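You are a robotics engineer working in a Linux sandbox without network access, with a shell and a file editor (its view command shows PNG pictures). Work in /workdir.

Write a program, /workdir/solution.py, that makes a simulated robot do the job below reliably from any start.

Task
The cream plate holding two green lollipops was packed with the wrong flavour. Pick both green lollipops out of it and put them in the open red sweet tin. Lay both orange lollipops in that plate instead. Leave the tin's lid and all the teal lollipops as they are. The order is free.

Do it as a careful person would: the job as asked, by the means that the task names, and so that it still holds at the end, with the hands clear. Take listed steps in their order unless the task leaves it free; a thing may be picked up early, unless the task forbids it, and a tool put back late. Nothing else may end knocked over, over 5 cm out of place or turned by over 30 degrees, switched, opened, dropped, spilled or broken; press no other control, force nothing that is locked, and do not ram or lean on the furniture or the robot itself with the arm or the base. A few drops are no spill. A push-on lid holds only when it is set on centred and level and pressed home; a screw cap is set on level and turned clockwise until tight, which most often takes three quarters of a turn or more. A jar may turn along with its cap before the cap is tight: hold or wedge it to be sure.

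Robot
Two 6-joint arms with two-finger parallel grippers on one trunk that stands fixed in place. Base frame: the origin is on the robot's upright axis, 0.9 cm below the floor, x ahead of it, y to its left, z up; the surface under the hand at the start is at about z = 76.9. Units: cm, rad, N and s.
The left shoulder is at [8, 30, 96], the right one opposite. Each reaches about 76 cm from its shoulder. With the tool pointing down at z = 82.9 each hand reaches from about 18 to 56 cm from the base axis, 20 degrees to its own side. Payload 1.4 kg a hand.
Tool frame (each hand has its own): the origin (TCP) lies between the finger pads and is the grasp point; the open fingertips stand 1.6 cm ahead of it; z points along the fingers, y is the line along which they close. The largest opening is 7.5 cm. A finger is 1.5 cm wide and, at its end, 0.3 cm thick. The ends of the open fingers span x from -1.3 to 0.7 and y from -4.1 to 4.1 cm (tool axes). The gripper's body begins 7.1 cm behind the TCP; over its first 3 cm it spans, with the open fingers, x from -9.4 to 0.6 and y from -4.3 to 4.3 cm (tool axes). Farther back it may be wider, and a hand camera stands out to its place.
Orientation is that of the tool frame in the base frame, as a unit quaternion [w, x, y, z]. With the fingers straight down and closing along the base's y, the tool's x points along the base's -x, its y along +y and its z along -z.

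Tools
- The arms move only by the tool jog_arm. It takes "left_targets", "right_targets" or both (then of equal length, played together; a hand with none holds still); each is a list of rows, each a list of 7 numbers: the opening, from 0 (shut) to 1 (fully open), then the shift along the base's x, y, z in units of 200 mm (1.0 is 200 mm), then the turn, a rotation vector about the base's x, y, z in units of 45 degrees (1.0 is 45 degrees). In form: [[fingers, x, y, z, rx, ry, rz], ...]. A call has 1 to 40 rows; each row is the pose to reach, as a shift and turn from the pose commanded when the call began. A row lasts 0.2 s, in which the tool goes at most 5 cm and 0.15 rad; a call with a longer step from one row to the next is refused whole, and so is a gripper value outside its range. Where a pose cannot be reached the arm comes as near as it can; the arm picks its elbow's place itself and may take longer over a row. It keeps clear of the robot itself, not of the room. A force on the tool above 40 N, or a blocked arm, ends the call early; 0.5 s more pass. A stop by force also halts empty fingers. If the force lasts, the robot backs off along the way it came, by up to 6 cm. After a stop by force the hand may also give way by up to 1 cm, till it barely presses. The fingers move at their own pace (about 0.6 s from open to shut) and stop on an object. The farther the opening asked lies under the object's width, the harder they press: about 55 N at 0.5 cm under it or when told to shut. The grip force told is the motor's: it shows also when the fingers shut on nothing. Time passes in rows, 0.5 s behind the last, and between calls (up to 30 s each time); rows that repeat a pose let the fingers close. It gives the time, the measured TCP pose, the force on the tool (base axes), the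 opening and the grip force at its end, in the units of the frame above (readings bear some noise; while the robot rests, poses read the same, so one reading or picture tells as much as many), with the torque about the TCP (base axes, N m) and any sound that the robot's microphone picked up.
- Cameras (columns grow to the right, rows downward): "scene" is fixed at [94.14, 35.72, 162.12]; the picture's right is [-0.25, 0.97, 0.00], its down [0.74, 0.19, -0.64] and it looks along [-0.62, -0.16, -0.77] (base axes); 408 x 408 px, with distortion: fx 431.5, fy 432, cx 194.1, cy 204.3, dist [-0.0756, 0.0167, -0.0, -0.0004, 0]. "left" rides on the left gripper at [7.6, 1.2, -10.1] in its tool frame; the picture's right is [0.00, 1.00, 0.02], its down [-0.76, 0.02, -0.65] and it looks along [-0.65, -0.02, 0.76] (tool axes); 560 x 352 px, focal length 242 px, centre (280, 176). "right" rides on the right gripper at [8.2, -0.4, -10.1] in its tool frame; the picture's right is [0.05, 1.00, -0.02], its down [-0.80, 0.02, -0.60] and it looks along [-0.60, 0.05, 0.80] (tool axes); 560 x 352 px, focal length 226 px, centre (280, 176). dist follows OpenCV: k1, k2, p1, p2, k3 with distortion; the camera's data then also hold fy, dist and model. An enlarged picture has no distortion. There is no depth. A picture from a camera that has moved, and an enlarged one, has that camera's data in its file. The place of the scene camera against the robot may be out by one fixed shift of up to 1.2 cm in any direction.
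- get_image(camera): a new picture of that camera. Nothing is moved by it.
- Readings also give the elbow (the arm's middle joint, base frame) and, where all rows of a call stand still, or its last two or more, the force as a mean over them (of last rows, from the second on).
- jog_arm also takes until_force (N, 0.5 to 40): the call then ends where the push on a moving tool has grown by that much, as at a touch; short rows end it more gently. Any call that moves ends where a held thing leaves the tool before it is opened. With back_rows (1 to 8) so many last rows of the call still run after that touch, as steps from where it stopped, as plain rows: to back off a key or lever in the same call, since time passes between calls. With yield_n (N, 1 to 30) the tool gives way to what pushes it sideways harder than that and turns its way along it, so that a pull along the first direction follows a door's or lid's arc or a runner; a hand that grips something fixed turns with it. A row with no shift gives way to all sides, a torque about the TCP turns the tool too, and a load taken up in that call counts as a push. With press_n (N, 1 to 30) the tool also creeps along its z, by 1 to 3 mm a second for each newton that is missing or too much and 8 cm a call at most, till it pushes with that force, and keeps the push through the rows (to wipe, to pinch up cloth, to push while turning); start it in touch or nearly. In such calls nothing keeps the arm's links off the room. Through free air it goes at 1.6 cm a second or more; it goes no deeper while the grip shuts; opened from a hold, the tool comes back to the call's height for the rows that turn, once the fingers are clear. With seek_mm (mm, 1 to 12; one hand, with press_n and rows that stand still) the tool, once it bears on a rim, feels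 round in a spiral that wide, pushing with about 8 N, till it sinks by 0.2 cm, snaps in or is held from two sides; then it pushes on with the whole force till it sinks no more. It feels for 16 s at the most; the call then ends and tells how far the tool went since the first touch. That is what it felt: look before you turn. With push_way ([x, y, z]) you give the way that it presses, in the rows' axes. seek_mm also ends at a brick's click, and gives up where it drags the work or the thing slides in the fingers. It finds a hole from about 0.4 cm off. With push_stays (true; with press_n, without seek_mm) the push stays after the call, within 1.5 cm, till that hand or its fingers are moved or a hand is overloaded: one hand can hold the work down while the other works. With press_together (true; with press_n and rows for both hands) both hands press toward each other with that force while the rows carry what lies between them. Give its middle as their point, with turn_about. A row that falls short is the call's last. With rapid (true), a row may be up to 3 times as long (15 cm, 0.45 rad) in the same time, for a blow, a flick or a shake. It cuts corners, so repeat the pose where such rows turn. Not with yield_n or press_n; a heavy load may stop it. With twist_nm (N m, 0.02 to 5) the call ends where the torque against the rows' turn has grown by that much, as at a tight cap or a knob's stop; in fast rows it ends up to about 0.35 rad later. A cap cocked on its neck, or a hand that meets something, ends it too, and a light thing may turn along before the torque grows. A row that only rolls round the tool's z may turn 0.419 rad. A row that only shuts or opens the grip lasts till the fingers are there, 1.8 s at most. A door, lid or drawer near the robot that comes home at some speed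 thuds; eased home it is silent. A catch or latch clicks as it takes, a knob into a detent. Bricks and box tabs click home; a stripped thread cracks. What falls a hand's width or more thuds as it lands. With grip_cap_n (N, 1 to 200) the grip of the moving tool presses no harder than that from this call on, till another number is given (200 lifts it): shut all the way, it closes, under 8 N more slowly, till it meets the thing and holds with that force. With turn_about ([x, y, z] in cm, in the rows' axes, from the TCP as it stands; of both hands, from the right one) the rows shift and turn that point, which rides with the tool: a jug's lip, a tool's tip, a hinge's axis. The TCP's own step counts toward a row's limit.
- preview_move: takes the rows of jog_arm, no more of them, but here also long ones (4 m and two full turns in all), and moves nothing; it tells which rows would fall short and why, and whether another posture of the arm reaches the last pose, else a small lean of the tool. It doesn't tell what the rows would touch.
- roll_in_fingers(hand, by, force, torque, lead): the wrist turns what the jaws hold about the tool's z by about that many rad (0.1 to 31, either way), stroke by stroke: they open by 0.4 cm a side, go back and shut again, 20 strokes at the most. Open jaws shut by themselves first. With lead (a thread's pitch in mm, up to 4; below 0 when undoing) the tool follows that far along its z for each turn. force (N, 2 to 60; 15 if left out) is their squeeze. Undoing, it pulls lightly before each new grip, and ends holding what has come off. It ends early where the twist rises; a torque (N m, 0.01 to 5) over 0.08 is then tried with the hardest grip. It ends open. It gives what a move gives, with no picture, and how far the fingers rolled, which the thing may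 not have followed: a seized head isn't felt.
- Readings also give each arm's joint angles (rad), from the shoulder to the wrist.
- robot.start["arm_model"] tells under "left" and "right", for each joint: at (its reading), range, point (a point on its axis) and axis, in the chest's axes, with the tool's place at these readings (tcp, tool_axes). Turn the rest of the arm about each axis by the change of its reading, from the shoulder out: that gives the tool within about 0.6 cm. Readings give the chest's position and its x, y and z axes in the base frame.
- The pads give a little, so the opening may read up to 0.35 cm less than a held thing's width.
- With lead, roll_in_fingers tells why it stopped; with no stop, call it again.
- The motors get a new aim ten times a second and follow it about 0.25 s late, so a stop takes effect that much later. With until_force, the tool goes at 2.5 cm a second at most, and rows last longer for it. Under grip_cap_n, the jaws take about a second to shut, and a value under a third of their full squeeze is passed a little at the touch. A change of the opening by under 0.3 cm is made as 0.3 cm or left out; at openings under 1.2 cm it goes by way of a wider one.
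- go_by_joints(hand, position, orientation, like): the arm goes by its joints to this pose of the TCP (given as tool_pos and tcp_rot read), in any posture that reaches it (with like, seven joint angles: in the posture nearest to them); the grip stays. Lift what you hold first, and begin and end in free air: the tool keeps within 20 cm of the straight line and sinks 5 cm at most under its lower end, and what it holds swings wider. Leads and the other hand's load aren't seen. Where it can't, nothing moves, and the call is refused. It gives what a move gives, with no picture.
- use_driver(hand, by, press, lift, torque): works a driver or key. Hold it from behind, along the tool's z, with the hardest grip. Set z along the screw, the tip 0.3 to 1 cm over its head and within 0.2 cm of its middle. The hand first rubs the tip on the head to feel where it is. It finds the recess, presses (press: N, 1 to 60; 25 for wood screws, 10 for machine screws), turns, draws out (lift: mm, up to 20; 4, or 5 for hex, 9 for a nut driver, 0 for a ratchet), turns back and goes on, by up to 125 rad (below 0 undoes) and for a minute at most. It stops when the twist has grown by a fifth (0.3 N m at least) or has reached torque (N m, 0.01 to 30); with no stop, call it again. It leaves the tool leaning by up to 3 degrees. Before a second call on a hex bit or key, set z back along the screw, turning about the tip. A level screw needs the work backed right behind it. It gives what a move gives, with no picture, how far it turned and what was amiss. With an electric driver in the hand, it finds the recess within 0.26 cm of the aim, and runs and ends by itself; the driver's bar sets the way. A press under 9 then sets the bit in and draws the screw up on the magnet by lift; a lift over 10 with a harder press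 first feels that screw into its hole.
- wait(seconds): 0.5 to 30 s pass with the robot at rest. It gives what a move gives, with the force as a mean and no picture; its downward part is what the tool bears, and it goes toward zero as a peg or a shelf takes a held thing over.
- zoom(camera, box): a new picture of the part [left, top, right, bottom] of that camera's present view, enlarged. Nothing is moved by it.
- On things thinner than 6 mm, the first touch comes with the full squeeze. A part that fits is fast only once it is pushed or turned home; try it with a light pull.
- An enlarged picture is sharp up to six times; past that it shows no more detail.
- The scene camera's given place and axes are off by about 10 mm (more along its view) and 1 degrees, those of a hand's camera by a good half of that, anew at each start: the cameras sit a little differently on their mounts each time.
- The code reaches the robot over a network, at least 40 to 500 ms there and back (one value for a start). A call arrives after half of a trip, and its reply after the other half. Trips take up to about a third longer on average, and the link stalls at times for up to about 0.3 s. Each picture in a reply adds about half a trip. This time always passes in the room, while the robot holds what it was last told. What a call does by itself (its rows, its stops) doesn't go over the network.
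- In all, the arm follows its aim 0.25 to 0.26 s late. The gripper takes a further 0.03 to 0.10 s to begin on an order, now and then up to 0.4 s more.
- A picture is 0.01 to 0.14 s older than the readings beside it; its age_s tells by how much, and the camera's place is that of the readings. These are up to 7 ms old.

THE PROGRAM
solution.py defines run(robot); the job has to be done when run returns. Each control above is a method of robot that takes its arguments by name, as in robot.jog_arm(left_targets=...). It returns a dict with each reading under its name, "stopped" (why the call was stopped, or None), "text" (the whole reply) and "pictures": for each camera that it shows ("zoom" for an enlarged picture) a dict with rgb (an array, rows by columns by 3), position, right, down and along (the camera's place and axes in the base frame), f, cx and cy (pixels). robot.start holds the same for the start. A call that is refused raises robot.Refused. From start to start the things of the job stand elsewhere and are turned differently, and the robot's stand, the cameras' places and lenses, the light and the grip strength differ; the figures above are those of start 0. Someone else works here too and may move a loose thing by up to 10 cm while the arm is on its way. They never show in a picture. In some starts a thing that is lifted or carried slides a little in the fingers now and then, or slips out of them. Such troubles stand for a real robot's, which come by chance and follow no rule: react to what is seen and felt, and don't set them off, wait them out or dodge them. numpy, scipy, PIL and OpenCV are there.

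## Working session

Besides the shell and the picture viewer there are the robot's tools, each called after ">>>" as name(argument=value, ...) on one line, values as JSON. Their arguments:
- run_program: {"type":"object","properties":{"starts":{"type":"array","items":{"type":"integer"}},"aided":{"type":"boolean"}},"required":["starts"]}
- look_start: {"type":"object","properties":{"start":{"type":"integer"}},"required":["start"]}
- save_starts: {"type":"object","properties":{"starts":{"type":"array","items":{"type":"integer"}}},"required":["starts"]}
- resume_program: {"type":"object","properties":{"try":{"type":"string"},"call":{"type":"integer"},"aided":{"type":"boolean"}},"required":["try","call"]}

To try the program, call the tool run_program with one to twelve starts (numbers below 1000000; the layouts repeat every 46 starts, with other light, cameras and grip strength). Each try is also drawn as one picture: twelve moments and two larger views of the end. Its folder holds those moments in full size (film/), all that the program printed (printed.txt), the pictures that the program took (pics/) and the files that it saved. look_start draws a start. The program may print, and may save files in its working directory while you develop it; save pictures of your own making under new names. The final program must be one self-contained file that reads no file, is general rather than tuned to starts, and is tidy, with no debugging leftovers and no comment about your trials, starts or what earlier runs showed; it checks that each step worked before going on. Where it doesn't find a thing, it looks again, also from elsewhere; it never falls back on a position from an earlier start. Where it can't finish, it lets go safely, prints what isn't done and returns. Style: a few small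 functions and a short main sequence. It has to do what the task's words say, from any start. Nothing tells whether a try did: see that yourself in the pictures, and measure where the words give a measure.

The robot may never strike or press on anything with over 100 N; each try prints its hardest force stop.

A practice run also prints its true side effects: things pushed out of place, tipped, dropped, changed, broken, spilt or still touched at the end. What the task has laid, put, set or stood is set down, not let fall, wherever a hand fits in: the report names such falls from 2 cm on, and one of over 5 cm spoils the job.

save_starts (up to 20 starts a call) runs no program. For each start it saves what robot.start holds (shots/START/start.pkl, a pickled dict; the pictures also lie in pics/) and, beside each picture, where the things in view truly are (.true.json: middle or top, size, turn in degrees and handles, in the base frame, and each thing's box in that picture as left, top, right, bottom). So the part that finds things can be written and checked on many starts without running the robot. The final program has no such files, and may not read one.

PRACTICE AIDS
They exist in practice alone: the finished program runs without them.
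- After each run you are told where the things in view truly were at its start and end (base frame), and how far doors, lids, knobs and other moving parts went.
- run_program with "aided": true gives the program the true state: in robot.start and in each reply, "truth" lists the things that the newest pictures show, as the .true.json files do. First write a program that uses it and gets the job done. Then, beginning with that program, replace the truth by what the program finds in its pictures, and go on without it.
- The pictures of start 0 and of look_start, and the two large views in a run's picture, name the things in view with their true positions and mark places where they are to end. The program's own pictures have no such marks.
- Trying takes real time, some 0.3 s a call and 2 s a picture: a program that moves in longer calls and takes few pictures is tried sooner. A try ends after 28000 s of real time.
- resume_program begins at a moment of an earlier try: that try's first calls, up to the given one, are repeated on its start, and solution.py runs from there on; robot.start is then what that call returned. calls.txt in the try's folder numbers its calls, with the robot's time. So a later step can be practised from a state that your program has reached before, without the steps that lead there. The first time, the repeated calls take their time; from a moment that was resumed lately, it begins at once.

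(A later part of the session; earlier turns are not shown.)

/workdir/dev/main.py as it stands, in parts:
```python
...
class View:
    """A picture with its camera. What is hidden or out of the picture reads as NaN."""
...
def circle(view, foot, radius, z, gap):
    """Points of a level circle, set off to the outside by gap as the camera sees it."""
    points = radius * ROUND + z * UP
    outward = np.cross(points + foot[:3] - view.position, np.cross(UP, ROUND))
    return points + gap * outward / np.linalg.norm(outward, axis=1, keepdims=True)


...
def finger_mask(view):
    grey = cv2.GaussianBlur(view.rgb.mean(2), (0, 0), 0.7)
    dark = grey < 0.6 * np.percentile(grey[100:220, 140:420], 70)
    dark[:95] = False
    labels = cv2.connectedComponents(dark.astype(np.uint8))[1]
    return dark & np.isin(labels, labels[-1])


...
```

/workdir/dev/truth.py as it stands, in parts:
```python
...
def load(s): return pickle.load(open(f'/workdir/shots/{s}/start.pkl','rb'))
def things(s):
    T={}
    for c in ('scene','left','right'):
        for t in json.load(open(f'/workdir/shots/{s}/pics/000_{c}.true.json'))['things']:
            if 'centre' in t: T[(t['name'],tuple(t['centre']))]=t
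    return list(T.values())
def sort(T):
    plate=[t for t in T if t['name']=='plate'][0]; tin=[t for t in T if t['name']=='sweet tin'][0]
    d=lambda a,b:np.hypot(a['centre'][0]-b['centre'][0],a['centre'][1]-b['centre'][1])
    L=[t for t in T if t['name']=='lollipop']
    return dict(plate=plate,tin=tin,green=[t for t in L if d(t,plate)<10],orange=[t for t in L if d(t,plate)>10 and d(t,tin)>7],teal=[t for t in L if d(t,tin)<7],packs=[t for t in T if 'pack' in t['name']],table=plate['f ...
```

```bash
cd /workdir; ls runs/011_start6 runs/011_start6/pics | head -50; cat dev/sheet.py; cat dev/truth.py; cut -c1-220 runs/011_start6/log.txt | head -50
```

```text
runs/011_start6:
calls.txt
film
film.png
fits.pkl
log.txt
pics
printed.txt
solution.py

runs/011_start6/pics:
000_left.json
000_left.png
000_right.json
000_right.png
000_scene.json
000_scene.png
003_left.json
003_left.png
006_left.json
006_left.png
012_right.json
012_right.png
014_right.json
014_right.png
018_scene.json
018_scene.png
019_zoom.json
019_zoom.png
020_zoom.json
020_zoom.png
021_zoom.json
021_zoom.png
025_right.json
025_right.png
027_right.json
027_right.png
042_right.json
042_right.png
048_right.json
048_right.png
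051_right.json
051_right.png
052_right.json
052_right.png
064_right.json
064_right.png
072_scene.json
072_scene.png
073_zoom.json
import sys,glob,cv2,numpy as np
d=sys.argv[1]; pat=sys.argv[2] if len(sys.argv)>2 else '*'
fs=sorted(glob.glob(f'{d}/pics/{pat}.png'))
if len(sys.argv)>3: fs=eval('fs'+sys.argv[3])
cols=int(sys.argv[4]) if len(sys.argv)>4 else 4
w=1600//cols; h=w*352//560
ims=[]
for f in fs:
    im=cv2.imread(f); k=min(w/im.shape[1],h/im.shape[0]); im=cv2.resize(im,None,fx=k,fy=k,interpolation=cv2.INTER_AREA)
    o=np.zeros((h,w,3),np.uint8); o[:im.shape[0],:im.shape[1]]=im[:h,:w]
    cv2.putText(o,f.split('/')[-1][:-4],(3,15),0,0.5,(0,255,255),1); ims.append(o)
while len(ims)%cols: ims.append(np.zeros_like(ims[0]))
cv2.imwrite('/workdir/dev/m.png',np.vstack([np.hstack(ims[i:i+cols]) for i in range(0,len(ims),cols)]))
import pickle, json, numpy as np
def load(s): return pickle.load(open(f'/workdir/shots/{s}/start.pkl','rb'))
def things(s):
    T={}
    for c in ('scene','left','right'):
        for t in json.load(open(f'/workdir/shots/{s}/pics/000_{c}.true.json'))['things']:
            if 'centre' in t: T[(t['name'],tuple(t['centre']))]=t
    return list(T.values())
def sort(T):
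    plate=[t for t in T if t['name']=='plate'][0]; tin=[t for t in T if t['name']=='sweet tin'][0]
    d=lambda a,b:np.hypot(a['centre'][0]-b['centre'][0],a['centre'][1]-b['centre'][1])
    L=[t for t in T if t['name']=='lollipop']
    return dict(plate=plate,tin=tin,green=[t for t in L if d(t,plate)<10],orange=[t for t in L if d(t,plate)>10 and d(t,tin)>7],teal=[t for t in L if d(t,tin)<7],packs=[t for t in T if 'pack' in t['name']],table=plate['foot_top_z'][0])
    6 camera error [-5.44  0.38  4.66]
   15 camera error [ 0.5   0.33 -0.37]
   19 WORLD scene plate [ 47.14 -11.97  75.67] tin [45.26 10.29 75.45] 190 g [(48.2, -9.6, 76.5, 1), (48.3, -14.7, 76.4, 1)] o [(52.3, -32.4, 76.4, 277), (44.4, -39.5, 76.4, 250)] laid [] free 10
   19 plan green [48.19 -9.62 76.46  0.02] ('right', 15, 'tin') [  0.  10. -10.] cost 3.8
   26   seen far [ 0.14 -1.71 -0.04] [ 3. -4. -2.]
   28   seen close [-0.22 -0.43 -0.07] [-0. -4. -2.]
   39   shut [ 0.27  0.38 -0.08] F 6.1 2.3/0.2/2.2 1.3/0.1/1.7 0.7/0.1/0.8 0.3/0.1/1.1 -0.0/0.1/2.9 -0.1/0.1/3.9 -0.1/0.1/6.8
   40   lifted 0.18 | true-head [-0.44 -0.33 -0.51] yaw 0.0 tilt 3
   48 STOPPED ['right hand out of reach, approached as far as the arm can: row 5 (row 5: joint 6 at its end (1 is at the shoulder); short by 0.8 cm and 0.122 rad)']
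   48   aim tin [-0.8   7.06  0.65]
   51   again [ 0.13 -0.09  0.24]
   51   over yaw 160 lean [  0.   0. -20.] cost 3.8 | true-head [ 0.75 -2.55 -2.15] yaw 154.0 tilt 10 in tin [ 2.13  0.46 11.  ]
   59   down [0.16 0.09 1.53] 0.18 5.2/0.4/0.6 4.9/0.1/-0.5 3.5/0.1/0.4 3.1/0.2/0.8 2.1/0.0/0.2 1.5/0.2/0.8 1.5/0.2/4.6 | true-head [ 0.69 -2.55 -2.03] yaw 154.0 tilt 11 in tin [2.73 0.36 5.4 ]
   70 WORLD scene plate [46.66 -7.12 75.57] tin [44.65 15.62 75.47] 190 g [(47.9, -5.5, 76.4, 354)] o [(51.6, -27.2, 76.3, 277), (43.6, -34.2, 76.3, 250)] laid [] free 9
   70 plan green [47.91 -5.48 76.38 -0.11] ('left', 26, 'tin') [  0.  18. -10.] cost 3.3
   77   seen far [ 0.18 -2.95  0.05] [ 5. -2.  2.]
   77 plan green [48.09 -8.43 76.43 -0.02] ('right', 15, 'tin') [  0.  10. -10.] cost 2.8
   86   seen far [ 0.43  1.07 -0.14] [-3. -3. -1.]
   86 plan green [48.52 -7.36 76.29 -0.07] ('right', 26, 'tin') [  0.  18. -10.] cost 3.5
   90   seen far [0.04 0.17 0.1 ] [ 1. -3.  1.]
   92   seen close [-0.12 -0.54 -0.07] [-1. -4. -0.]
  103   shut [0.28 0.45 0.23] F 5.6 2.0/0.1/2.2 1.5/0.1/0.4 0.9/0.1/2.1 0.5/0.1/1.2 0.3/0.1/2.9 0.2/0.1/4.7 0.2/0.1/8.2
  104   lifted 0.18 | true-head [-0.65 -0.41 -0.57] yaw -7.0 tilt 9
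  112 STOPPED ['right hand out of reach, approached as far as the arm can: row 7 (row 7: joint 6 at its end (1 is at the shoulder); short by 0.6 cm and 0.087 rad)']
  114 STOPPED ['right hand out of reach, approached as far as the arm can: row 1 (row 1: joint 6 at its end (1 is at the shoulder); short by 2.1 cm and 0.035 rad)']
  124   over yaw 160 lean [  0.  10. -20.] cost 3.0 | true-head [-0.64 -0.25 -0.53] yaw -8.0 tilt 9
  133   down [0.03 0.03 0.23] 0.18 2.2/0.1/1.6 1.5/0.1/2.1 1.1/0.1/2.0 0.7/0.2/2.9 0.3/0.1/2.7 0.3/0.1/4.2 0.2/0.1/6.1 | true-head [-0.55 -0.34 -0.32] yaw -8.0 tilt 10
  136 MISS 1
  142 WORLD scene plate [47.4  -8.9  75.65] tin [45.31 13.92 75.48] 190 g [(48.6, -7.1, 76.5, 347)] o [(52.3, -28.8, 76.3, 277), (44.4, -35.8, 76.4, 250)] laid [] free 7
  142 plan green [48.62 -7.05 76.48 -0.22] ('right', 26, 'tin') [  0.  18. -10.] cost 3.7
  148   seen far [-0.22 -0.23 -0.26] [ 3. -3.  1.]
  150   seen close [-0.22 -0.43  0.  ] [-1. -2.  0.]
  161   shut [0.31 0.55 0.31] F 5.7 2.4/0.2/2.5 1.5/0.1/1.9 0.9/0.1/2.2 0.5/0.1/2.3 0.3/0.1/2.0 0.3/0.1/4.6 0.3/0.1/7.9
  162   lifted 0.18 | true-head [-0.23 -0.5  -0.5 ] yaw -14.0 tilt 8
  171 STOPPED ['right hand out of reach, approached as far as the arm can: row 9 (row 9: joint 6 at its end (1 is at the shoulder); short by 0.6 cm and 0.087 rad)']
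  172 STOPPED ['right hand out of reach, approached as far as the arm can: row 1 (row 1: joint 6 at its end (1 is at the shoulder); short by 1.9 cm and 0.035 rad)']
  173 STOPPED ['right hand out of reach, approached as far as the arm can: row 2 (row 2: joint 6 at its end (1 is at the shoulder); short by 0.9 cm and 0.035 rad)']
  174 STOPPED ['right hand out of reach, approached as far as the arm can: row 1 (row 1: joint 6 at its end (1 is at the shoulder); short by 0.9 cm and 0.017 rad)']
  183   over yaw 160 lean [  0.  10. -20.] cost 2.8 | true-head [-0.4  -0.3  -0.44] yaw -14.0 tilt 9
  191   down [-0.04  0.01  0.32] 0.18 2.5/0.1/0.6 1.9/0.2/2.0 1.2/0.0/0.9 0.9/0.1/0.5 0.5/0.0/1.5 0.3/0.0/2.9 0.3/0.0/5.0 | true-head [-0.31 -0.31 -0.35] yaw -14.0 tilt 10
  194 MISS 2
  200 WORLD scene plate [47.25 -9.14 75.65] tin [45.09 13.68 75.46] 190 g [(48.4, -7.1, 76.5, 342)] o [(52.1, -29.0, 76.4, 277), (44.2, -36.1, 76.4, 250)] laid [] free 7
  200 plan green [48.36 -7.13 76.53  5.97] ('right', 26, 'tin') [  0.  18. -10.] cost 3.6
  206   seen far [-0.02  0.01 -0.25] [ 3. -3.  4.]
  208   seen close [-0.18 -0.45 -0.03] [-1. -2.  3.]
  217   shut [0.2  0.15 0.26] F 4.7 3.6/0.4/0.1 2.5/0.2/0.8 2.0/0.3/1.3 0.9/0.1/0.3 0.5/0.1/1.4 0.3/0.0/3.0 0.2/0.1/4.5
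  218   lifted 0.18 | true-head [ 0.04 -0.52 -0.48] yaw -20.0 tilt 6
  227 STOPPED ['right hand out of reach, approached as far as the arm can: row 10 (row 10: joint 6 at its end (1 is at the shoulder); short by 0.7 cm and 0.087 rad)']
  228 STOPPED ['right hand out of reach, approached as far as the arm can: row 1 (row 1: joint 6 at its end (1 is at the shoulder); short by 1.9 cm and 0.035 rad)']
  230 STOPPED ['right hand out of reach, approached as far as the arm can: row 2 (row 2: joint 6 at its end (1 is at the shoulder); short by 0.9 cm and 0.035 rad)']
```

View /workdir/start0/pics/000_scene.png

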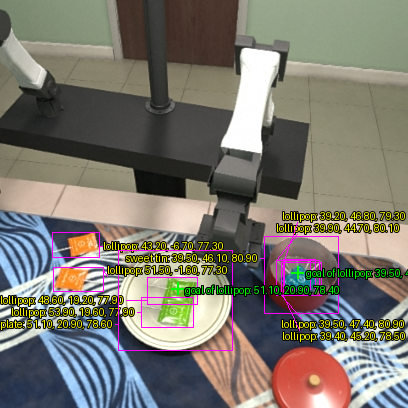

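```bash
cd /workdir; cat > dev/calsheet.py <<'E'
import sys,glob,json,cv2,numpy as np
sys.path.insert(0,'/workdir/dev'); import main as M
ims=[]
for d in sys.argv[1:]:
    for hand in ('left','right'):
        fs=sorted(glob.glob(f'{d}/pics/*_{hand}.png'))[1:3]
        for f in fs:
            j=json.load(open(f[:-3]+'json')); im=cv2.imread(f); 
            p=dict(j); p['rgb']=im[...,::-1]
            try: v=M.View(p)
            except Exception as e: print(j.keys()); raise
            m=M.finger_mask(v); o=im.copy()
            cs,_=cv2.findContours(m.astype(np.uint8),cv2.RETR_LIST,cv2.CHAIN_APPROX_NONE); cv2.drawContours(o,cs,-1,(255,0,255),1)
            o=cv2.resize(o,(400,251),interpolation=cv2.INTER_AREA); cv2.putText(o,f[5:],(3,15),0,0.45,(0,255,255),1); ims.append(o)
cv2.imwrite('/workdir/dev/m.png',np.vstack([np.hstack(ims[i:i+4]) for i in range(0,len(ims),4)]))
E
python3 dev/calsheet.py runs/011_start6 runs/011_start14 runs/011_start30 runs/011_start34; cat runs/011_start6/pics/006_left.json; grep -h "camera error" runs/*/log.txt
```

```text
{"position": [32.57, 28.4, 108.9], "right": [0.0137, 0.9884, 0.1513], "down": [-0.1591, -0.1472, 0.9763], "along": [0.9872, -0.0376, 0.1552], "f": 199.5, "cx": 280.0, "cy": 176.0, "age_s": 0.074}    8 camera error [-0.7  -0.09  0.58]
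   22 camera error [-0.15  0.15  0.71]
    8 camera error [ 0.21 -0.88  0.08]
   20 camera error [ 0.07  0.22 -0.03]
    8 camera error [-0.7  -0.11  0.56]
   22 camera error [-0.14  0.19  0.71]
   10 camera error [-0.23  0.66  0.02]
   22 camera error [-0.97  0.01  0.48]
    6 camera error [-5.44  0.38  4.66]
   15 camera error [ 0.5   0.33 -0.37]
```

View /workdir/dev/m.png

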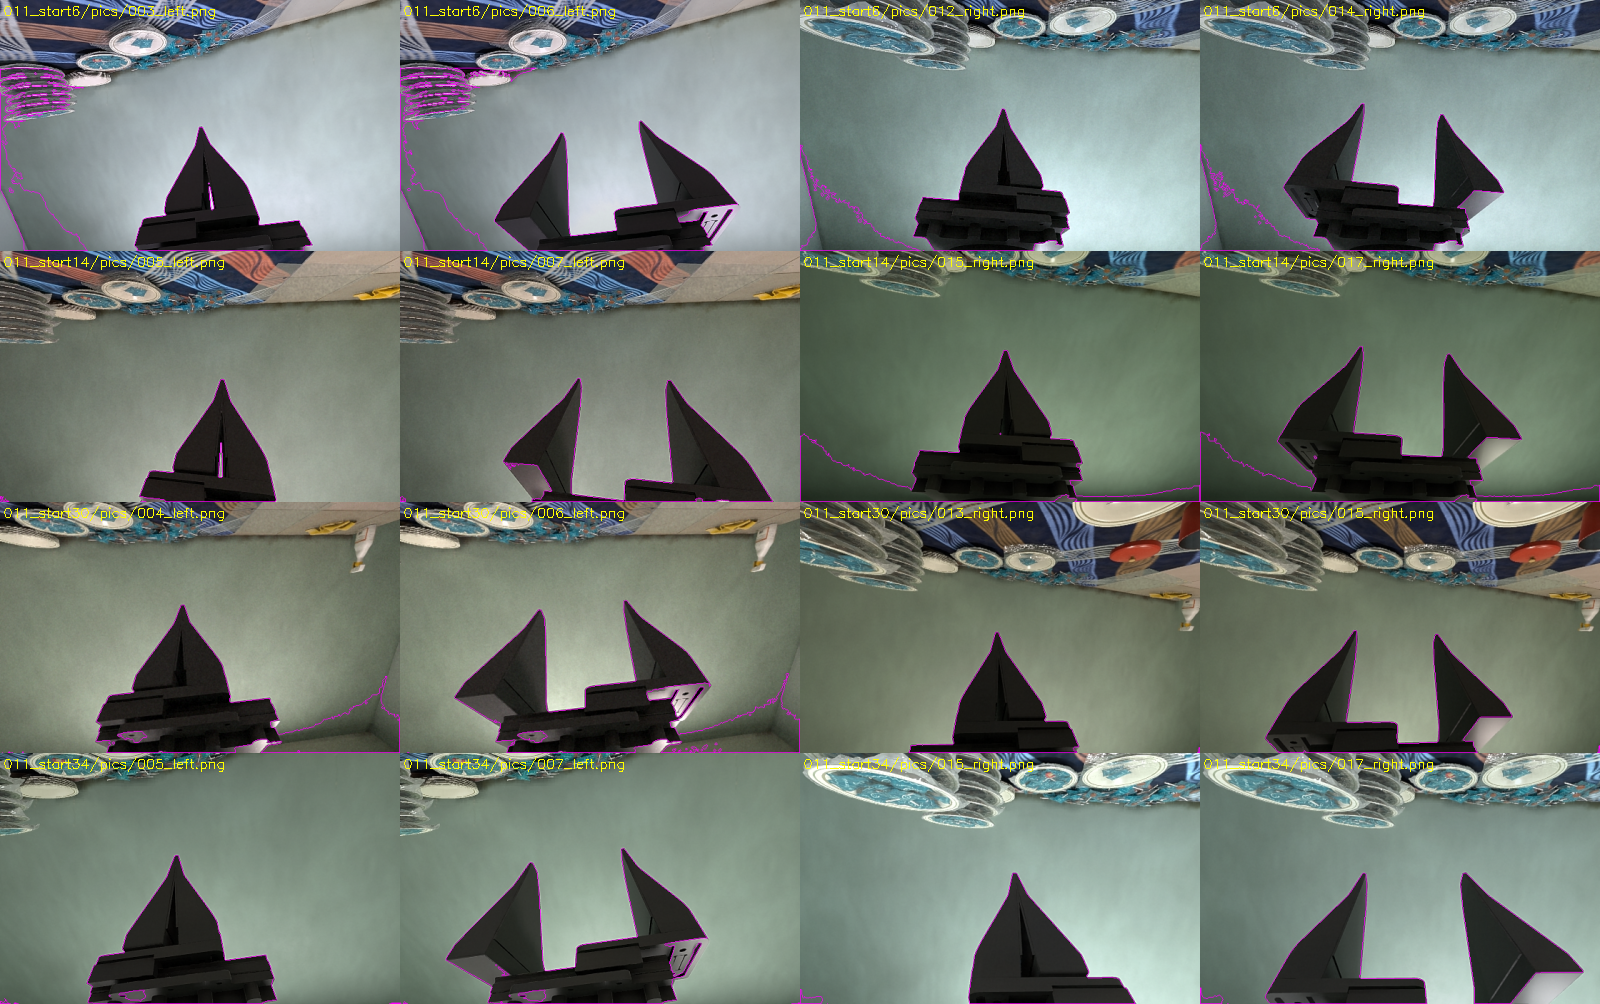

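```bash
cd /workdir; cut -c1-200 runs/011_start34/log.txt | grep -v "seen\|shut" ; ls runs/011_start34/pics/*.png | sed 's/.*\///' | tr '\n' ' '; grep get_image runs/011_start34/calls.txt | cut -c1-80 | tr '\n' ';'
```

```text
   10 camera error [-0.23  0.66  0.02]
   22 camera error [-0.97  0.01  0.48]
   27 WORLD scene plate [51.57 19.96 76.49] tin [37.84 37.95 75.96] 195 g [(53.4, 17.6, 77.3, 12), (52.3, 22.9, 77.3, 12)] o [(48.9, -17.1, 77.3, 95), (36.2, -11.8, 77.3, 99)] laid [] free 22
   27 plan green [53.39 17.63 77.26  0.21] ('left', 15, 'table') [  0.  10. -10.] cost 2.9
   54   lifted 0.17 | true-head [-0.15  0.04 -0.23] yaw 12.0 tilt 7
   61   over yaw 30 lean [  0.  10. -10.] cost 2.6 | true-head [ 0.03 -0.11 -0.28] yaw 30.0 tilt 3
   72   down [ 0.2  -0.13  0.16] 0.17 2.7/0.0/1.6 1.8/0.1/1.7 1.4/0.1/1.7 0.8/0.0/0.9 0.4/0.2/2.1 0.3/0.2/3.5 0.1/0.2/6.1 | true-head [-0.12 -0.06 -0.16] yaw 29.0 tilt 3
   84 WORLD scene plate [53.88 19.78 76.51] tin [39.64 38.54 75.96] 195 g [(40.6, -5.7, 77.3, 31), (54.4, 22.7, 77.3, 9)] o [(50.8, -16.5, 77.3, 95), (38.1, -11.2, 77.3, 97)] laid [] free 15
   84 plan green [40.59 -5.68 77.3   0.54] ('left', 93, 'tin') [180.   0.   0.] cost 0.0
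  111   lifted 0.17 | true-head [-0.02 -0.12  0.02] yaw 31.0 tilt 6
  119   aim tin [ 0.92 -0.56  0.5 ]
  122   again [-0.17  0.17  0.  ]
  122   over yaw 190 lean [180.   0.   0.] cost 0.0 | true-head [-0.08  0.18  0.2 ] yaw -170.0 tilt 8 in tin [ 2.22  0.07 12.8 ]
  131   down [-0.    0.02  0.22] 0.17 4.6/0.1/1.7 3.5/0.0/1.9 2.5/0.1/1.5 1.6/0.1/1.7 1.0/0.1/1.4 0.5/0.1/1.4 0.2/0.0/1.9 | true-head [-0.01  0.01  0.17] yaw -170.0 tilt 8 in tin [ 1.92 -0.03  5.2 ]
  139 WORLD scene plate [54.79 19.22 76.5 ] tin [40.57 37.95 75.96] 195 g [(55.4, 22.2, 77.3, 9)] o [(51.7, -17.1, 77.3, 95), (38.8, -11.8, 77.3, 103)] laid [] free 21
  139 plan green [55.37 22.18 77.27  0.15] ('left', 27, 'table') [ 0. 18.  0.] cost 3.0
  162   lifted 0.17 | true-head [ 0.02 -0.27 -0.33] yaw 8.0 tilt 3
  170   over yaw 30 lean [ 0. 18.  0.] cost 2.6 | true-head [ 0.13 -0.02 -0.37] yaw 30.0 tilt 1
  181   down [ 0.08 -0.02  0.33] 0.17 2.6/0.1/0.7 1.6/0.2/1.5 1.1/0.0/2.6 0.7/0.0/2.2 0.6/0.1/2.9 0.5/0.1/4.4 0.2/0.1/6.2 | true-head [ 0.21 -0.09 -0.21] yaw 30.0 tilt 4
  193 WORLD scene plate [53.76 20.2  76.51] tin [39.41 38.47 75.98] 195 g [(36.9, -5.8, 77.3, 36)] o [(50.5, -16.6, 77.3, 95), (37.7, -11.2, 77.3, 102)] laid [] free 19
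  193 plan green [36.88 -5.8  77.33  0.63] ('left', 93, 'tin') [180.   0.   0.] cost 0.0
  218   lifted 0.2 | true-head [-0.08 -0.28  0.23] yaw 37.0 tilt 8
  226   aim tin [ 1.14 -0.48  0.48]
  229   again [-0.17  0.27 -0.09]
  229   over yaw 190 lean [180.   0.   0.] cost 0.0 | true-head [0.12 0.24 0.55] yaw -170.0 tilt 7 in tin [ 2.42  0.17 13.  ]
  238   down [ 0.05 -0.03  0.31] 0.2 5.0/0.2/2.6 3.9/0.1/2.1 2.9/0.1/1.4 1.8/0.0/1.1 1.3/0.0/2.5 0.7/0.0/1.6 0.3/0.1/1.7 | true-head [0.25 0.03 0.48] yaw -170.0 tilt 7 in tin [2.22 0.07 6.3 ]
  246 WORLD scene plate [54.9  19.72 76.51] tin [40.51 37.97 75.96] 195 g [] o [(51.6, -17.1, 77.3, 95), (38.8, -11.7, 77.3, 103)] laid [] free 20
  246 plan orange [ 51.63 -17.09  77.33   1.66] ('left', 139, 'plate') [180.  30.  20.] cost 3.4
  268   lifted 0.17 | true-head [-0.24  0.5  -0.65] yaw 94.0 tilt 1
  277 STOPPED ['left hand out of reach, approached as far as the arm can: row 7 (row 7: joint 6 at its end (1 is at the shoulder); short by 1.2 cm and 0.017 rad)']
  278 STOPPED ['left hand out of reach, approached as far as the arm can: row 1 (row 1: joint 6 at its end (1 is at the shoulder); short by 0.5 cm and 0.017 rad)']
  278   aim plate [-1.17  0.28  0.4 ]
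  281   over yaw 75 lean [180.  30.  20.] cost 0.3 | true-head [ 0.17  0.65 -0.52] yaw 75.0 tilt 2
  292   down [0.1  0.01 0.2 ] 0.17 2.8/0.1/1.2 1.9/0.1/1.2 1.3/0.1/0.8 0.7/0.0/1.2 0.5/0.2/2.8 0.2/0.1/2.7 0.2/0.1/6.3 | true-head [ 0.24  0.54 -0.62] yaw 76.0 tilt 6
  306 WORLD scene plate [53.73 19.99 76.51] tin [39.34 38.26 75.95] 195 g [] o [(37.6, -11.5, 77.3, 103)] laid [] free 26
  306 plan orange [ 37.62 -11.46  77.33   1.8 ] ('left', 104, 'plate') [180.  10.   0.] cost 0.1
  329   lifted 0.17 | true-head [-0.06 -0.23 -0.39] yaw 102.0 tilt 2
  337   aim plate [-0.34 -0.1  -0.13]
  341   over yaw 60 lean [180.  10.   0.] cost 0.0 | true-head [-0.11 -0.16  0.05] yaw 60.0 tilt 3
  353   down [ 0.25 -0.09 -0.2 ] 0.17 1.7/0.0/1.4 1.3/0.1/2.2 0.7/0.1/1.0 0.5/0.2/2.4 0.2/0.2/4.0 0.1/0.2/3.9 -0.2/0.3/5.6 | true-head [-0.1   0.03  0.3 ] yaw 60.0 tilt 2
  364 WORLD scene plate [53.32 20.01 76.51] tin [38.99 38.16 75.95] 195 g [] o [] laid [] free 28
  368 WORLD left plate [53.04 19.22 75.47] tin [39.77 37.5  75.14] 195 g [] o [] laid [(56.0, 19.7, 76.5, 78), (51.0, 21.3, 76.3, 68)] free 23
000_left.png 000_right.png 000_scene.png 005_left.png 007_left.png 015_right.png 017_right.png 021_scene.png 022_zoom.png 023_zoom.png 024_zoom.png 025_zoom.png 029_left.png 031_left.png 048_left.png 053_left.png 067_left.png 075_scene.png 076_zoom.png 077_zoom.png 078_zoom.png 079_zoom.png 083_left.png 085_left.png 101_left.png 106_left.png 109_left.png 110_left.png 122_left.png 129_scene.png 130_zoom.png 131_zoom.png 132_zoom.png 135_left.png 138_left.png 151_left.png 156_left.png 169_left.png 177_scene.png 178_zoom.png 179_zoom.png 180_zoom.png 183_left.png 186_left.png 200_left.png 204_left.png 208_left.png 209_left.png 218_left.png 225_scene.png 226_zoom.png 227_zoom.png 230_left.png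 232_left.png 243_left.png 249_left.png 252_left.png 265_left.png 273_scene.png 274_zoom.png 277_left.png 279_left.png 293_left.png 297_left.png 301_left.png 314_left.png 321_scene.png 323_left.png 324_zoom.png 4 8.0 s get_image;6 10.0 s get_image;12 20.5 s get_image;14 22.7 s get_image;17 27.1 s get_image;24 35.9 s get_image;26 38.9 s get_image;40 54.8 s get_image;44 61.6 s get_image;56 72.7 s get_image;62 84.0 s get_image;69 94.7 s get_image;71 96.7 s get_image;84 110.9 s get_image;88 118.8 s get_image;91 121.7 s get_image;92 122.3 s get_image;102 131.4 s get_image;108 139.6 s get_image;114 147.2 s get_image;116 149.6 s get_image;128 162.7 s get_image;132 170.3 s get_image;144 181.5 s get_image;150 193.3 s get_image;156 203.0 s get_image;158 204.9 s get_image;171 218.6 s get_image;175 226.3 s get_image;178 229.2 s get_image;179 229.7 s get_image;188 237.9 s get_image;194 245.9 s get_image;199 254.2 s get_image;201 256.8 s get_image;211 267.9 s get_image;216 277.8 s get_image;219 281.4 s get_image;231 292.6 s get_image;238 305.9 s get_image;242 313.1 s get_image;244 315.1 s get_image;257 329.7 s get_image;261 337.6 s get_image;264 341.1 s get_image;277 353.3 s get_image;283 364.5 s get_image;285 368.0 s get_image;
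```

```bash
cd /workdir; cat > dev/pick.py <<'E'
import sys,glob,cv2,numpy as np
# pick.py RUNDIR cols n1 n2 ...
d=sys.argv[1]; cols=int(sys.argv[2]); fs=[glob.glob(f'{d}/pics/{int(n):03d}_*.png')[0] for n in sys.argv[3:]]
w=1600//cols; h=w*352//560
ims=[]
for f in fs:
    im=cv2.imread(f); k=min(w/im.shape[1],h/im.shape[0]); im=cv2.resize(im,None,fx=k,fy=k,interpolation=cv2.INTER_AREA)
    o=np.zeros((h,w,3),np.uint8); o[:im.shape[0],:im.shape[1]]=im[:h,:w]
    cv2.putText(o,f.split('/')[-1][:-4],(3,15),0,0.5,(0,255,255),1); ims.append(o)
while len(ims)%cols: ims.append(np.zeros_like(ims[0]))
cv2.imwrite('/workdir/dev/m.png',np.vstack([np.hstack(ims[i:i+cols]) for i in range(0,len(ims),cols)]))
E
python3 dev/pick.py runs/011_start34 3 53 106 109 122 252 301 273 321 324
```

```text
(no output)
```

View /workdir/dev/m.png

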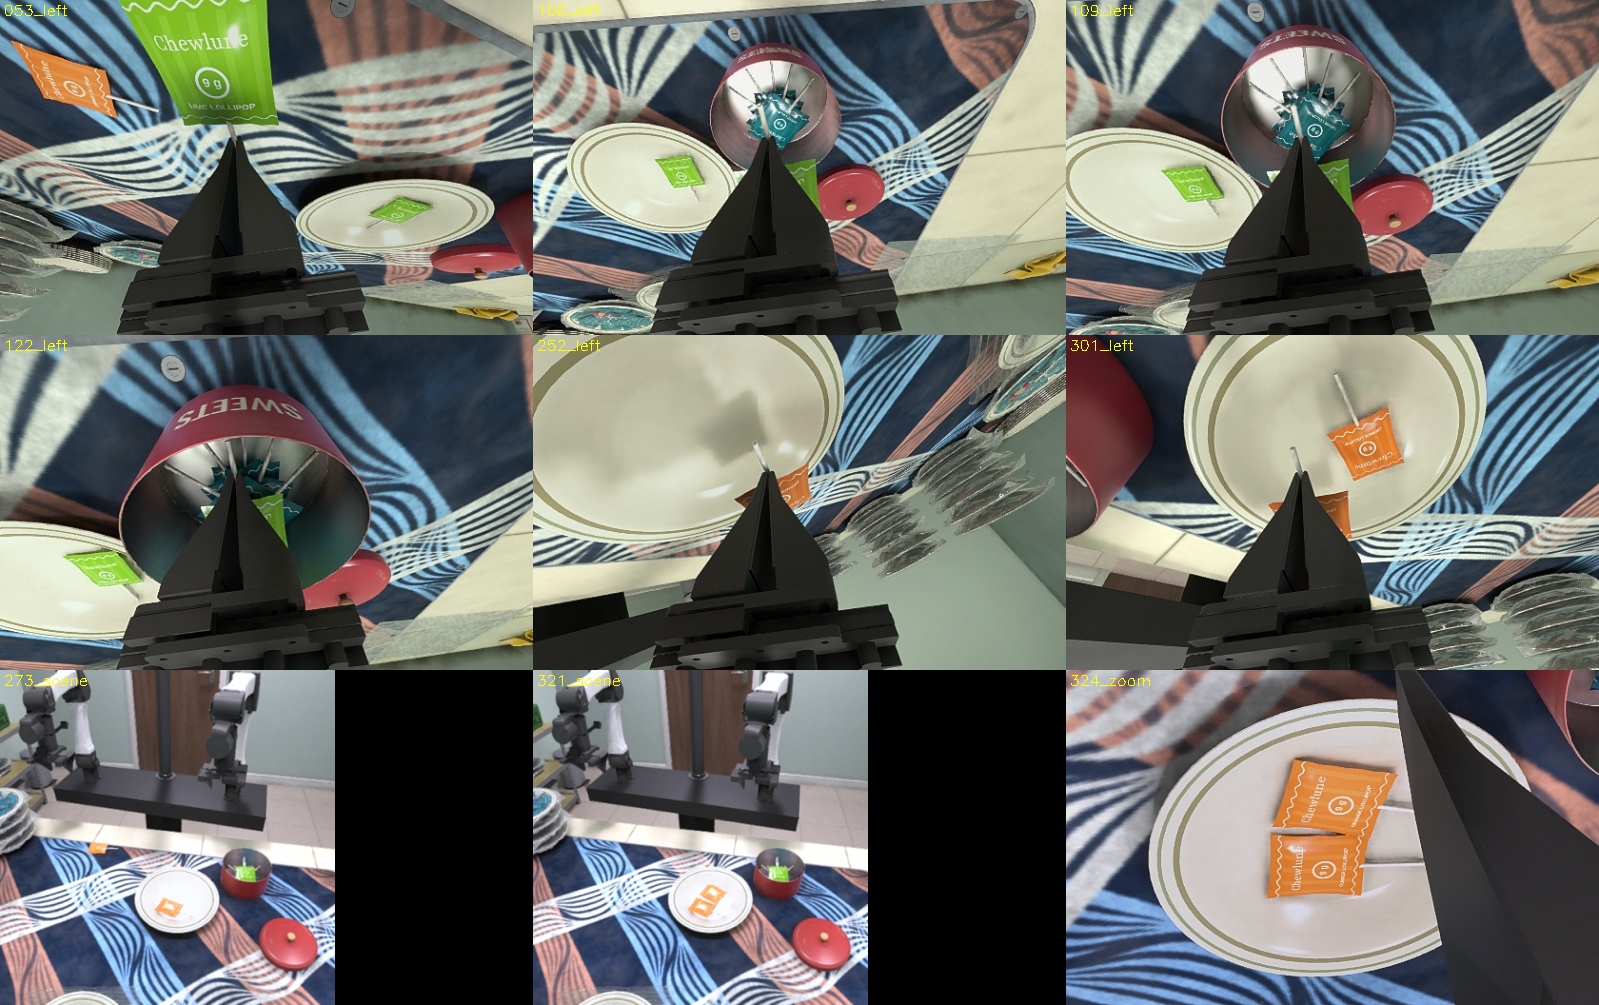

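```bash
cd /workdir; cat > dev/t10.py <<'E'
import sys,json,cv2,numpy as np
sys.path.insert(0,'/workdir/dev'); import main as M
im=cv2.imread('runs/011_start34/pics/321_scene.png'); 
hsv=cv2.cvtColor(im[...,::-1].astype(np.float32)/255,cv2.COLOR_RGB2HSV)
np.set_printoptions(linewidth=250)
print(hsv[272:300:2,194:236:2,0].round().astype(int)); print((hsv[272:300:2,194:236:2,1]*100).round().astype(int)); print(im[284,194:236:3,::-1])
cv2.imwrite('dev/m.png',cv2.resize(im[190:340,90:330],None,fx=5,fy=5,interpolation=cv2.INTER_CUBIC))
E
python3 dev/t10.py; cat dev/col.py | head -40
```

```text
[[220 210 200 220  22  28  30  30  33  31  30  30  55  36  60  30  34  32  30  29  24]
 [204 200 216 210  17  25  27  29  33  29  29  30  31  45  30  32  30  30  32  27  33]
 [210 220 353  16   0  10  23  24  26  27  29  29  30  30  32  31  31  32  26  25 280]
 [216 350  23  26  24  22  17  16  18  24  27  29  29  31  33  30  30  25  20 300 210]
 [300  25  27  29  28  27  24  28  36  23  21  26  29  29  30  30  27  29 300 220 216]
 [ 26  25  28  29  32  31  29  26  24  27  26  32  25  28  34  27  30 340 216 204 180]
 [ 23  27  29  33  35  29  29  29  28  27  25  24  28  36  25  23  20 204 204 216 204]
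 [ 27  29  29  32  33  51  39  34  29  29  30  28  26  31  22  24 210 180 180 200 216]
 [ 28  28  32  42  47  60  30  60  45  29  32  29  33  24  21 320 200 210 210 200 206]
 [ 28  29  30  29  28  32  60  55  28  33  30  32  26  21  24 210 195 228 200 214 216]
 [ 27  29  29  29  28  29  28  28  30  31  30  30  24  38 220 210 204 204 220 210 210]
 [ 20  24  26  28  29  28  29  29  35  30  31  27  15 300 180 204 195 210 200 210 210]
 [  9   5  18  21  24  28  29  29  30  29  28  22 347 255 240 247 249 180 195 210 204]
 [ 12   6 337 324   9  19  24  27  28  30  25   8 276 240 210 204 230 247 240 210 255]]
[[ 2  2  2  1  7 36 50 56 47 46 44 27  5  2  4 28 40 52 55 48 26]
 [ 2  1  2  1  3 22 47 53 45 59 59 51 34 13 26 39 52 55 47 35  4]
 [ 2  1  4  7  2  2 13 42 56 62 64 63 55 46 39 48 52 40 39  9  1]
 [ 2  2 25 38 30 14  3  6 26 49 60 63 62 48 43 56 49 31  7  1  2]
 [ 1 13 48 57 57 48 35 15  4  7 26 51 57 56 54 50 43 10  0  2  2]
 [ 5 42 57 59 44 45 57 56 46 20 11 13 37 51 39 45 14  1  2  2  1]
 [30 56 62 42 27 38 46 52 58 61 55 44 27 24 46 25  2  2  2  2  2]
 [56 63 58 31 15  7 11 22 40 56 55 59 57 36 41  6  2  2  2  2  2]
 [64 62 38 16  5  1  2  3 13 49 51 58 43 53 21  1  2  2  2  2  3]
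 [69 62 51 51 39 21  4  5 24 41 58 49 51 36  2  2  2  2  2  3  2]
 [62 63 65 67 66 60 48 37 37 47 58 46 36  4  1  2  2  2  2  2  2]
 [29 39 53 60 64 66 66 58 41 58 53 47 18  2  1  2  2  2  2  2  2]
 [14 10 12 30 49 60 64 65 61 57 55 35  8  3  3  4  3  0  2  2  2]
 [11  9  5  4  8 24 45 58 60 50 36 12  4  2  2  2  2  3  2  2  2]]
[[255 208 179]
 [255 178 105]
 [255 207 147]
 [255 216 176]
 [250 190 134]
 [251 179 112]
 [244 161  95]
 [238 168 121]
 [255 219 187]
 [255 207 164]
 [255 215 190]
 [252 252 254]
 [250 253 255]
 [248 251 253]]
from data import *
import truth, json
def hs(rgb):
    h=cv2.cvtColor(rgb.astype(np.float32),cv2.COLOR_RGB2HSV); h[...,0]=(h[...,0]+60)%360-60; return h
rows=[]
for s in range(36):
    st=truth.load(s); S=truth.sort(truth.things(s)); line=f'{s:2d}'
    for cam in ('scene','right'):
        V=View(st['pictures'][cam]); H=hs(V.rgb)
        T=json.load(open(f'/workdir/shots/{s}/pics/000_{cam}.true.json'))['things']
        own=np.zeros(H.shape[:2],bool)
        for t in T:
            b=t.get('box')
            if b and t['name'] in('lollipop','sweet tin','tin lid','lid'): own[max(b[1]-4,0):b[3]+5,max(b[0]-4,0):b[2]+5]=1
        for col,(a,b_) in (('orange',(5,45)),('green',(65,130))):
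            px=[]
            for t in T:
                if any(t.get('centre')==o['centre'] for o in S[col]) and t.get('box'):
                    b=t['box']; p=H[b[1]:b[3],b[0]:b[2]].reshape(-1,3); p=p[(p[:,0]>a)&(p[:,0]<b_)&(p[:,1]>0.4)&(p[:,2]>.12)]; px.append(p)
            px=np.concatenate(px) if px else np.zeros((0,3))
            line+=' | %s h%3.0f s%.2f v%.2f'%(col[0],*np.median(px,0)) if len(px)>30 else ' | '+' '*18
            if col=='orange':
                bg=H[~own]; bg=bg[(bg[:,0]>a)&(bg[:,0]<b_)&(bg[:,1]>0.3)&(bg[:,2]>.25)]
                line+=' bg h%3.0f s%.2f/%.2f v%.2f'%(np.median(bg[:,0]),*np.percentile(bg[:,1],[50,90]),np.median(bg[:,2])) if len(bg)>30 else ' '*25
    print(line)
```

View /workdir/dev/m.png

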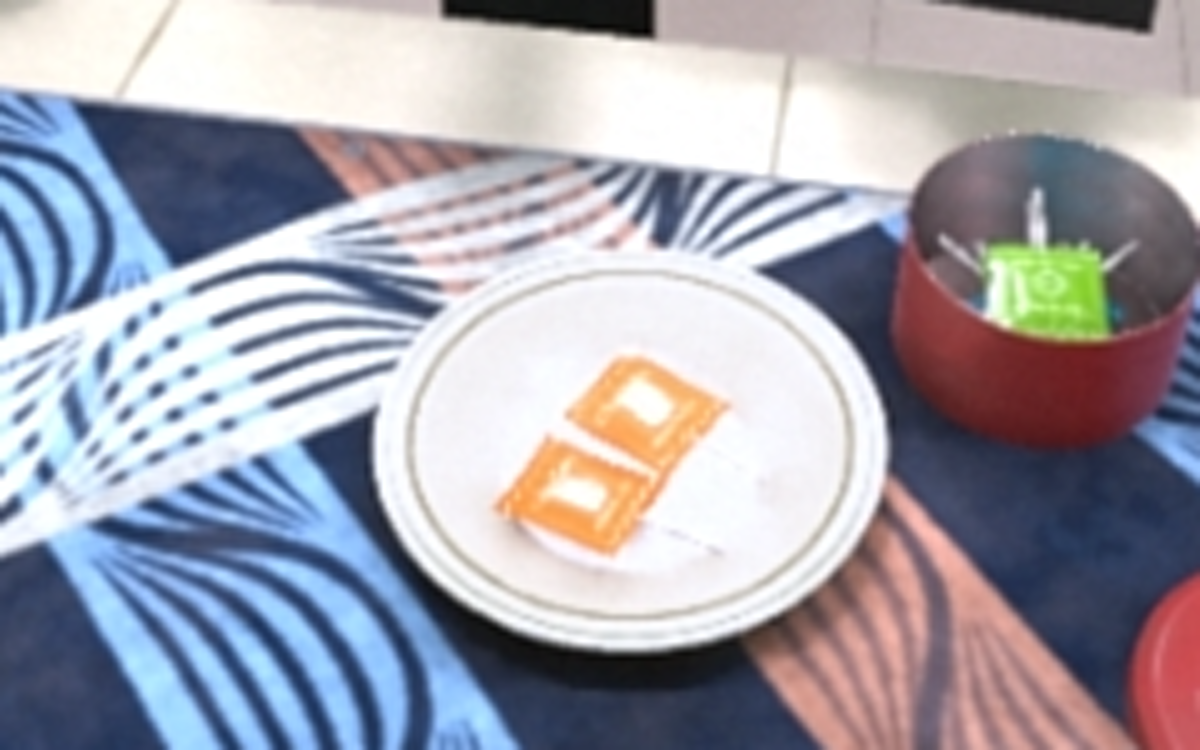

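```bash
cd /workdir; cat > dev/t11.py <<'E'
import sys,numpy as np
sys.path.insert(0,'/workdir/dev'); import truth
import matplotlib; matplotlib.use('Agg')
E
python3 -c "import matplotlib" ; cat > dev/t11.py <<'E'
import sys,numpy as np,cv2
sys.path.insert(0,'/workdir/dev'); import truth
from collections import Counter
C=Counter(); ims=[]
for s in range(36):
    T=truth.things(s); S=truth.sort(T); im=np.full((180,266,3),255,np.uint8); k=1.5
    P=lambda x,y:(int((y+95)*k),int((x-0)*k))
    for sh in (30,-30): cv2.circle(im,P(8,sh),3,(0,0,0),-1)
    for t in T:
        C[t['name']]+=1; c=t['centre']
        if t['name']=='lollipop':
            h=np.array([np.cos(np.radians(t['yaw'])),np.sin(np.radians(t['yaw']))]); col=(0,128,255) if t in S['orange'] else (0,200,0) if t in S['green'] else (200,200,0)
            cv2.circle(im,P(*(c[:2]-2.15*h)),4,col,-1); cv2.line(im,P(*c[:2]),P(*(c[:2]+5.35*h)),col,1)
        else:
            sz=t.get('size',[4,4,4]); cv2.circle(im,P(*c[:2]),int(max(sz[:2])/2*k),(0,0,255) if 'tin' in t['name'] else (100,100,100),1)
    cv2.putText(im,str(s),(2,14),0,.5,(0,0,0),1); cv2.rectangle(im,(0,0),(265,179),(180,180,180)); ims.append(im)
print(C); print({t['name']:(t.get('size'),t['centre']) for t in T})
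cv2.imwrite('dev/m.png',np.vstack([np.hstack(ims[i:i+6]) for i in range(0,36,6)]))
E
python3 dev/t11.py
```

```text
Counter({'lollipop': 288, 'lollipop gift pack': 67, 'plate': 36, 'sweet tin': 36, 'lid': 10})
{'lollipop': ([10.7, 5.6, 0.8], [52.5, 10.8, 78.7]), 'plate': ([24.0, 24.0, 3.4], [49.6, -13.6, 78.0]), 'sweet tin': ([14.6, 14.6, 8.0], [52.6, 10.1, 80.3])}Traceback (most recent call last):
  File "<string>", line 1, in <module>
    import matplotlib
ModuleNotFoundError: No module named 'matplotlib'
```

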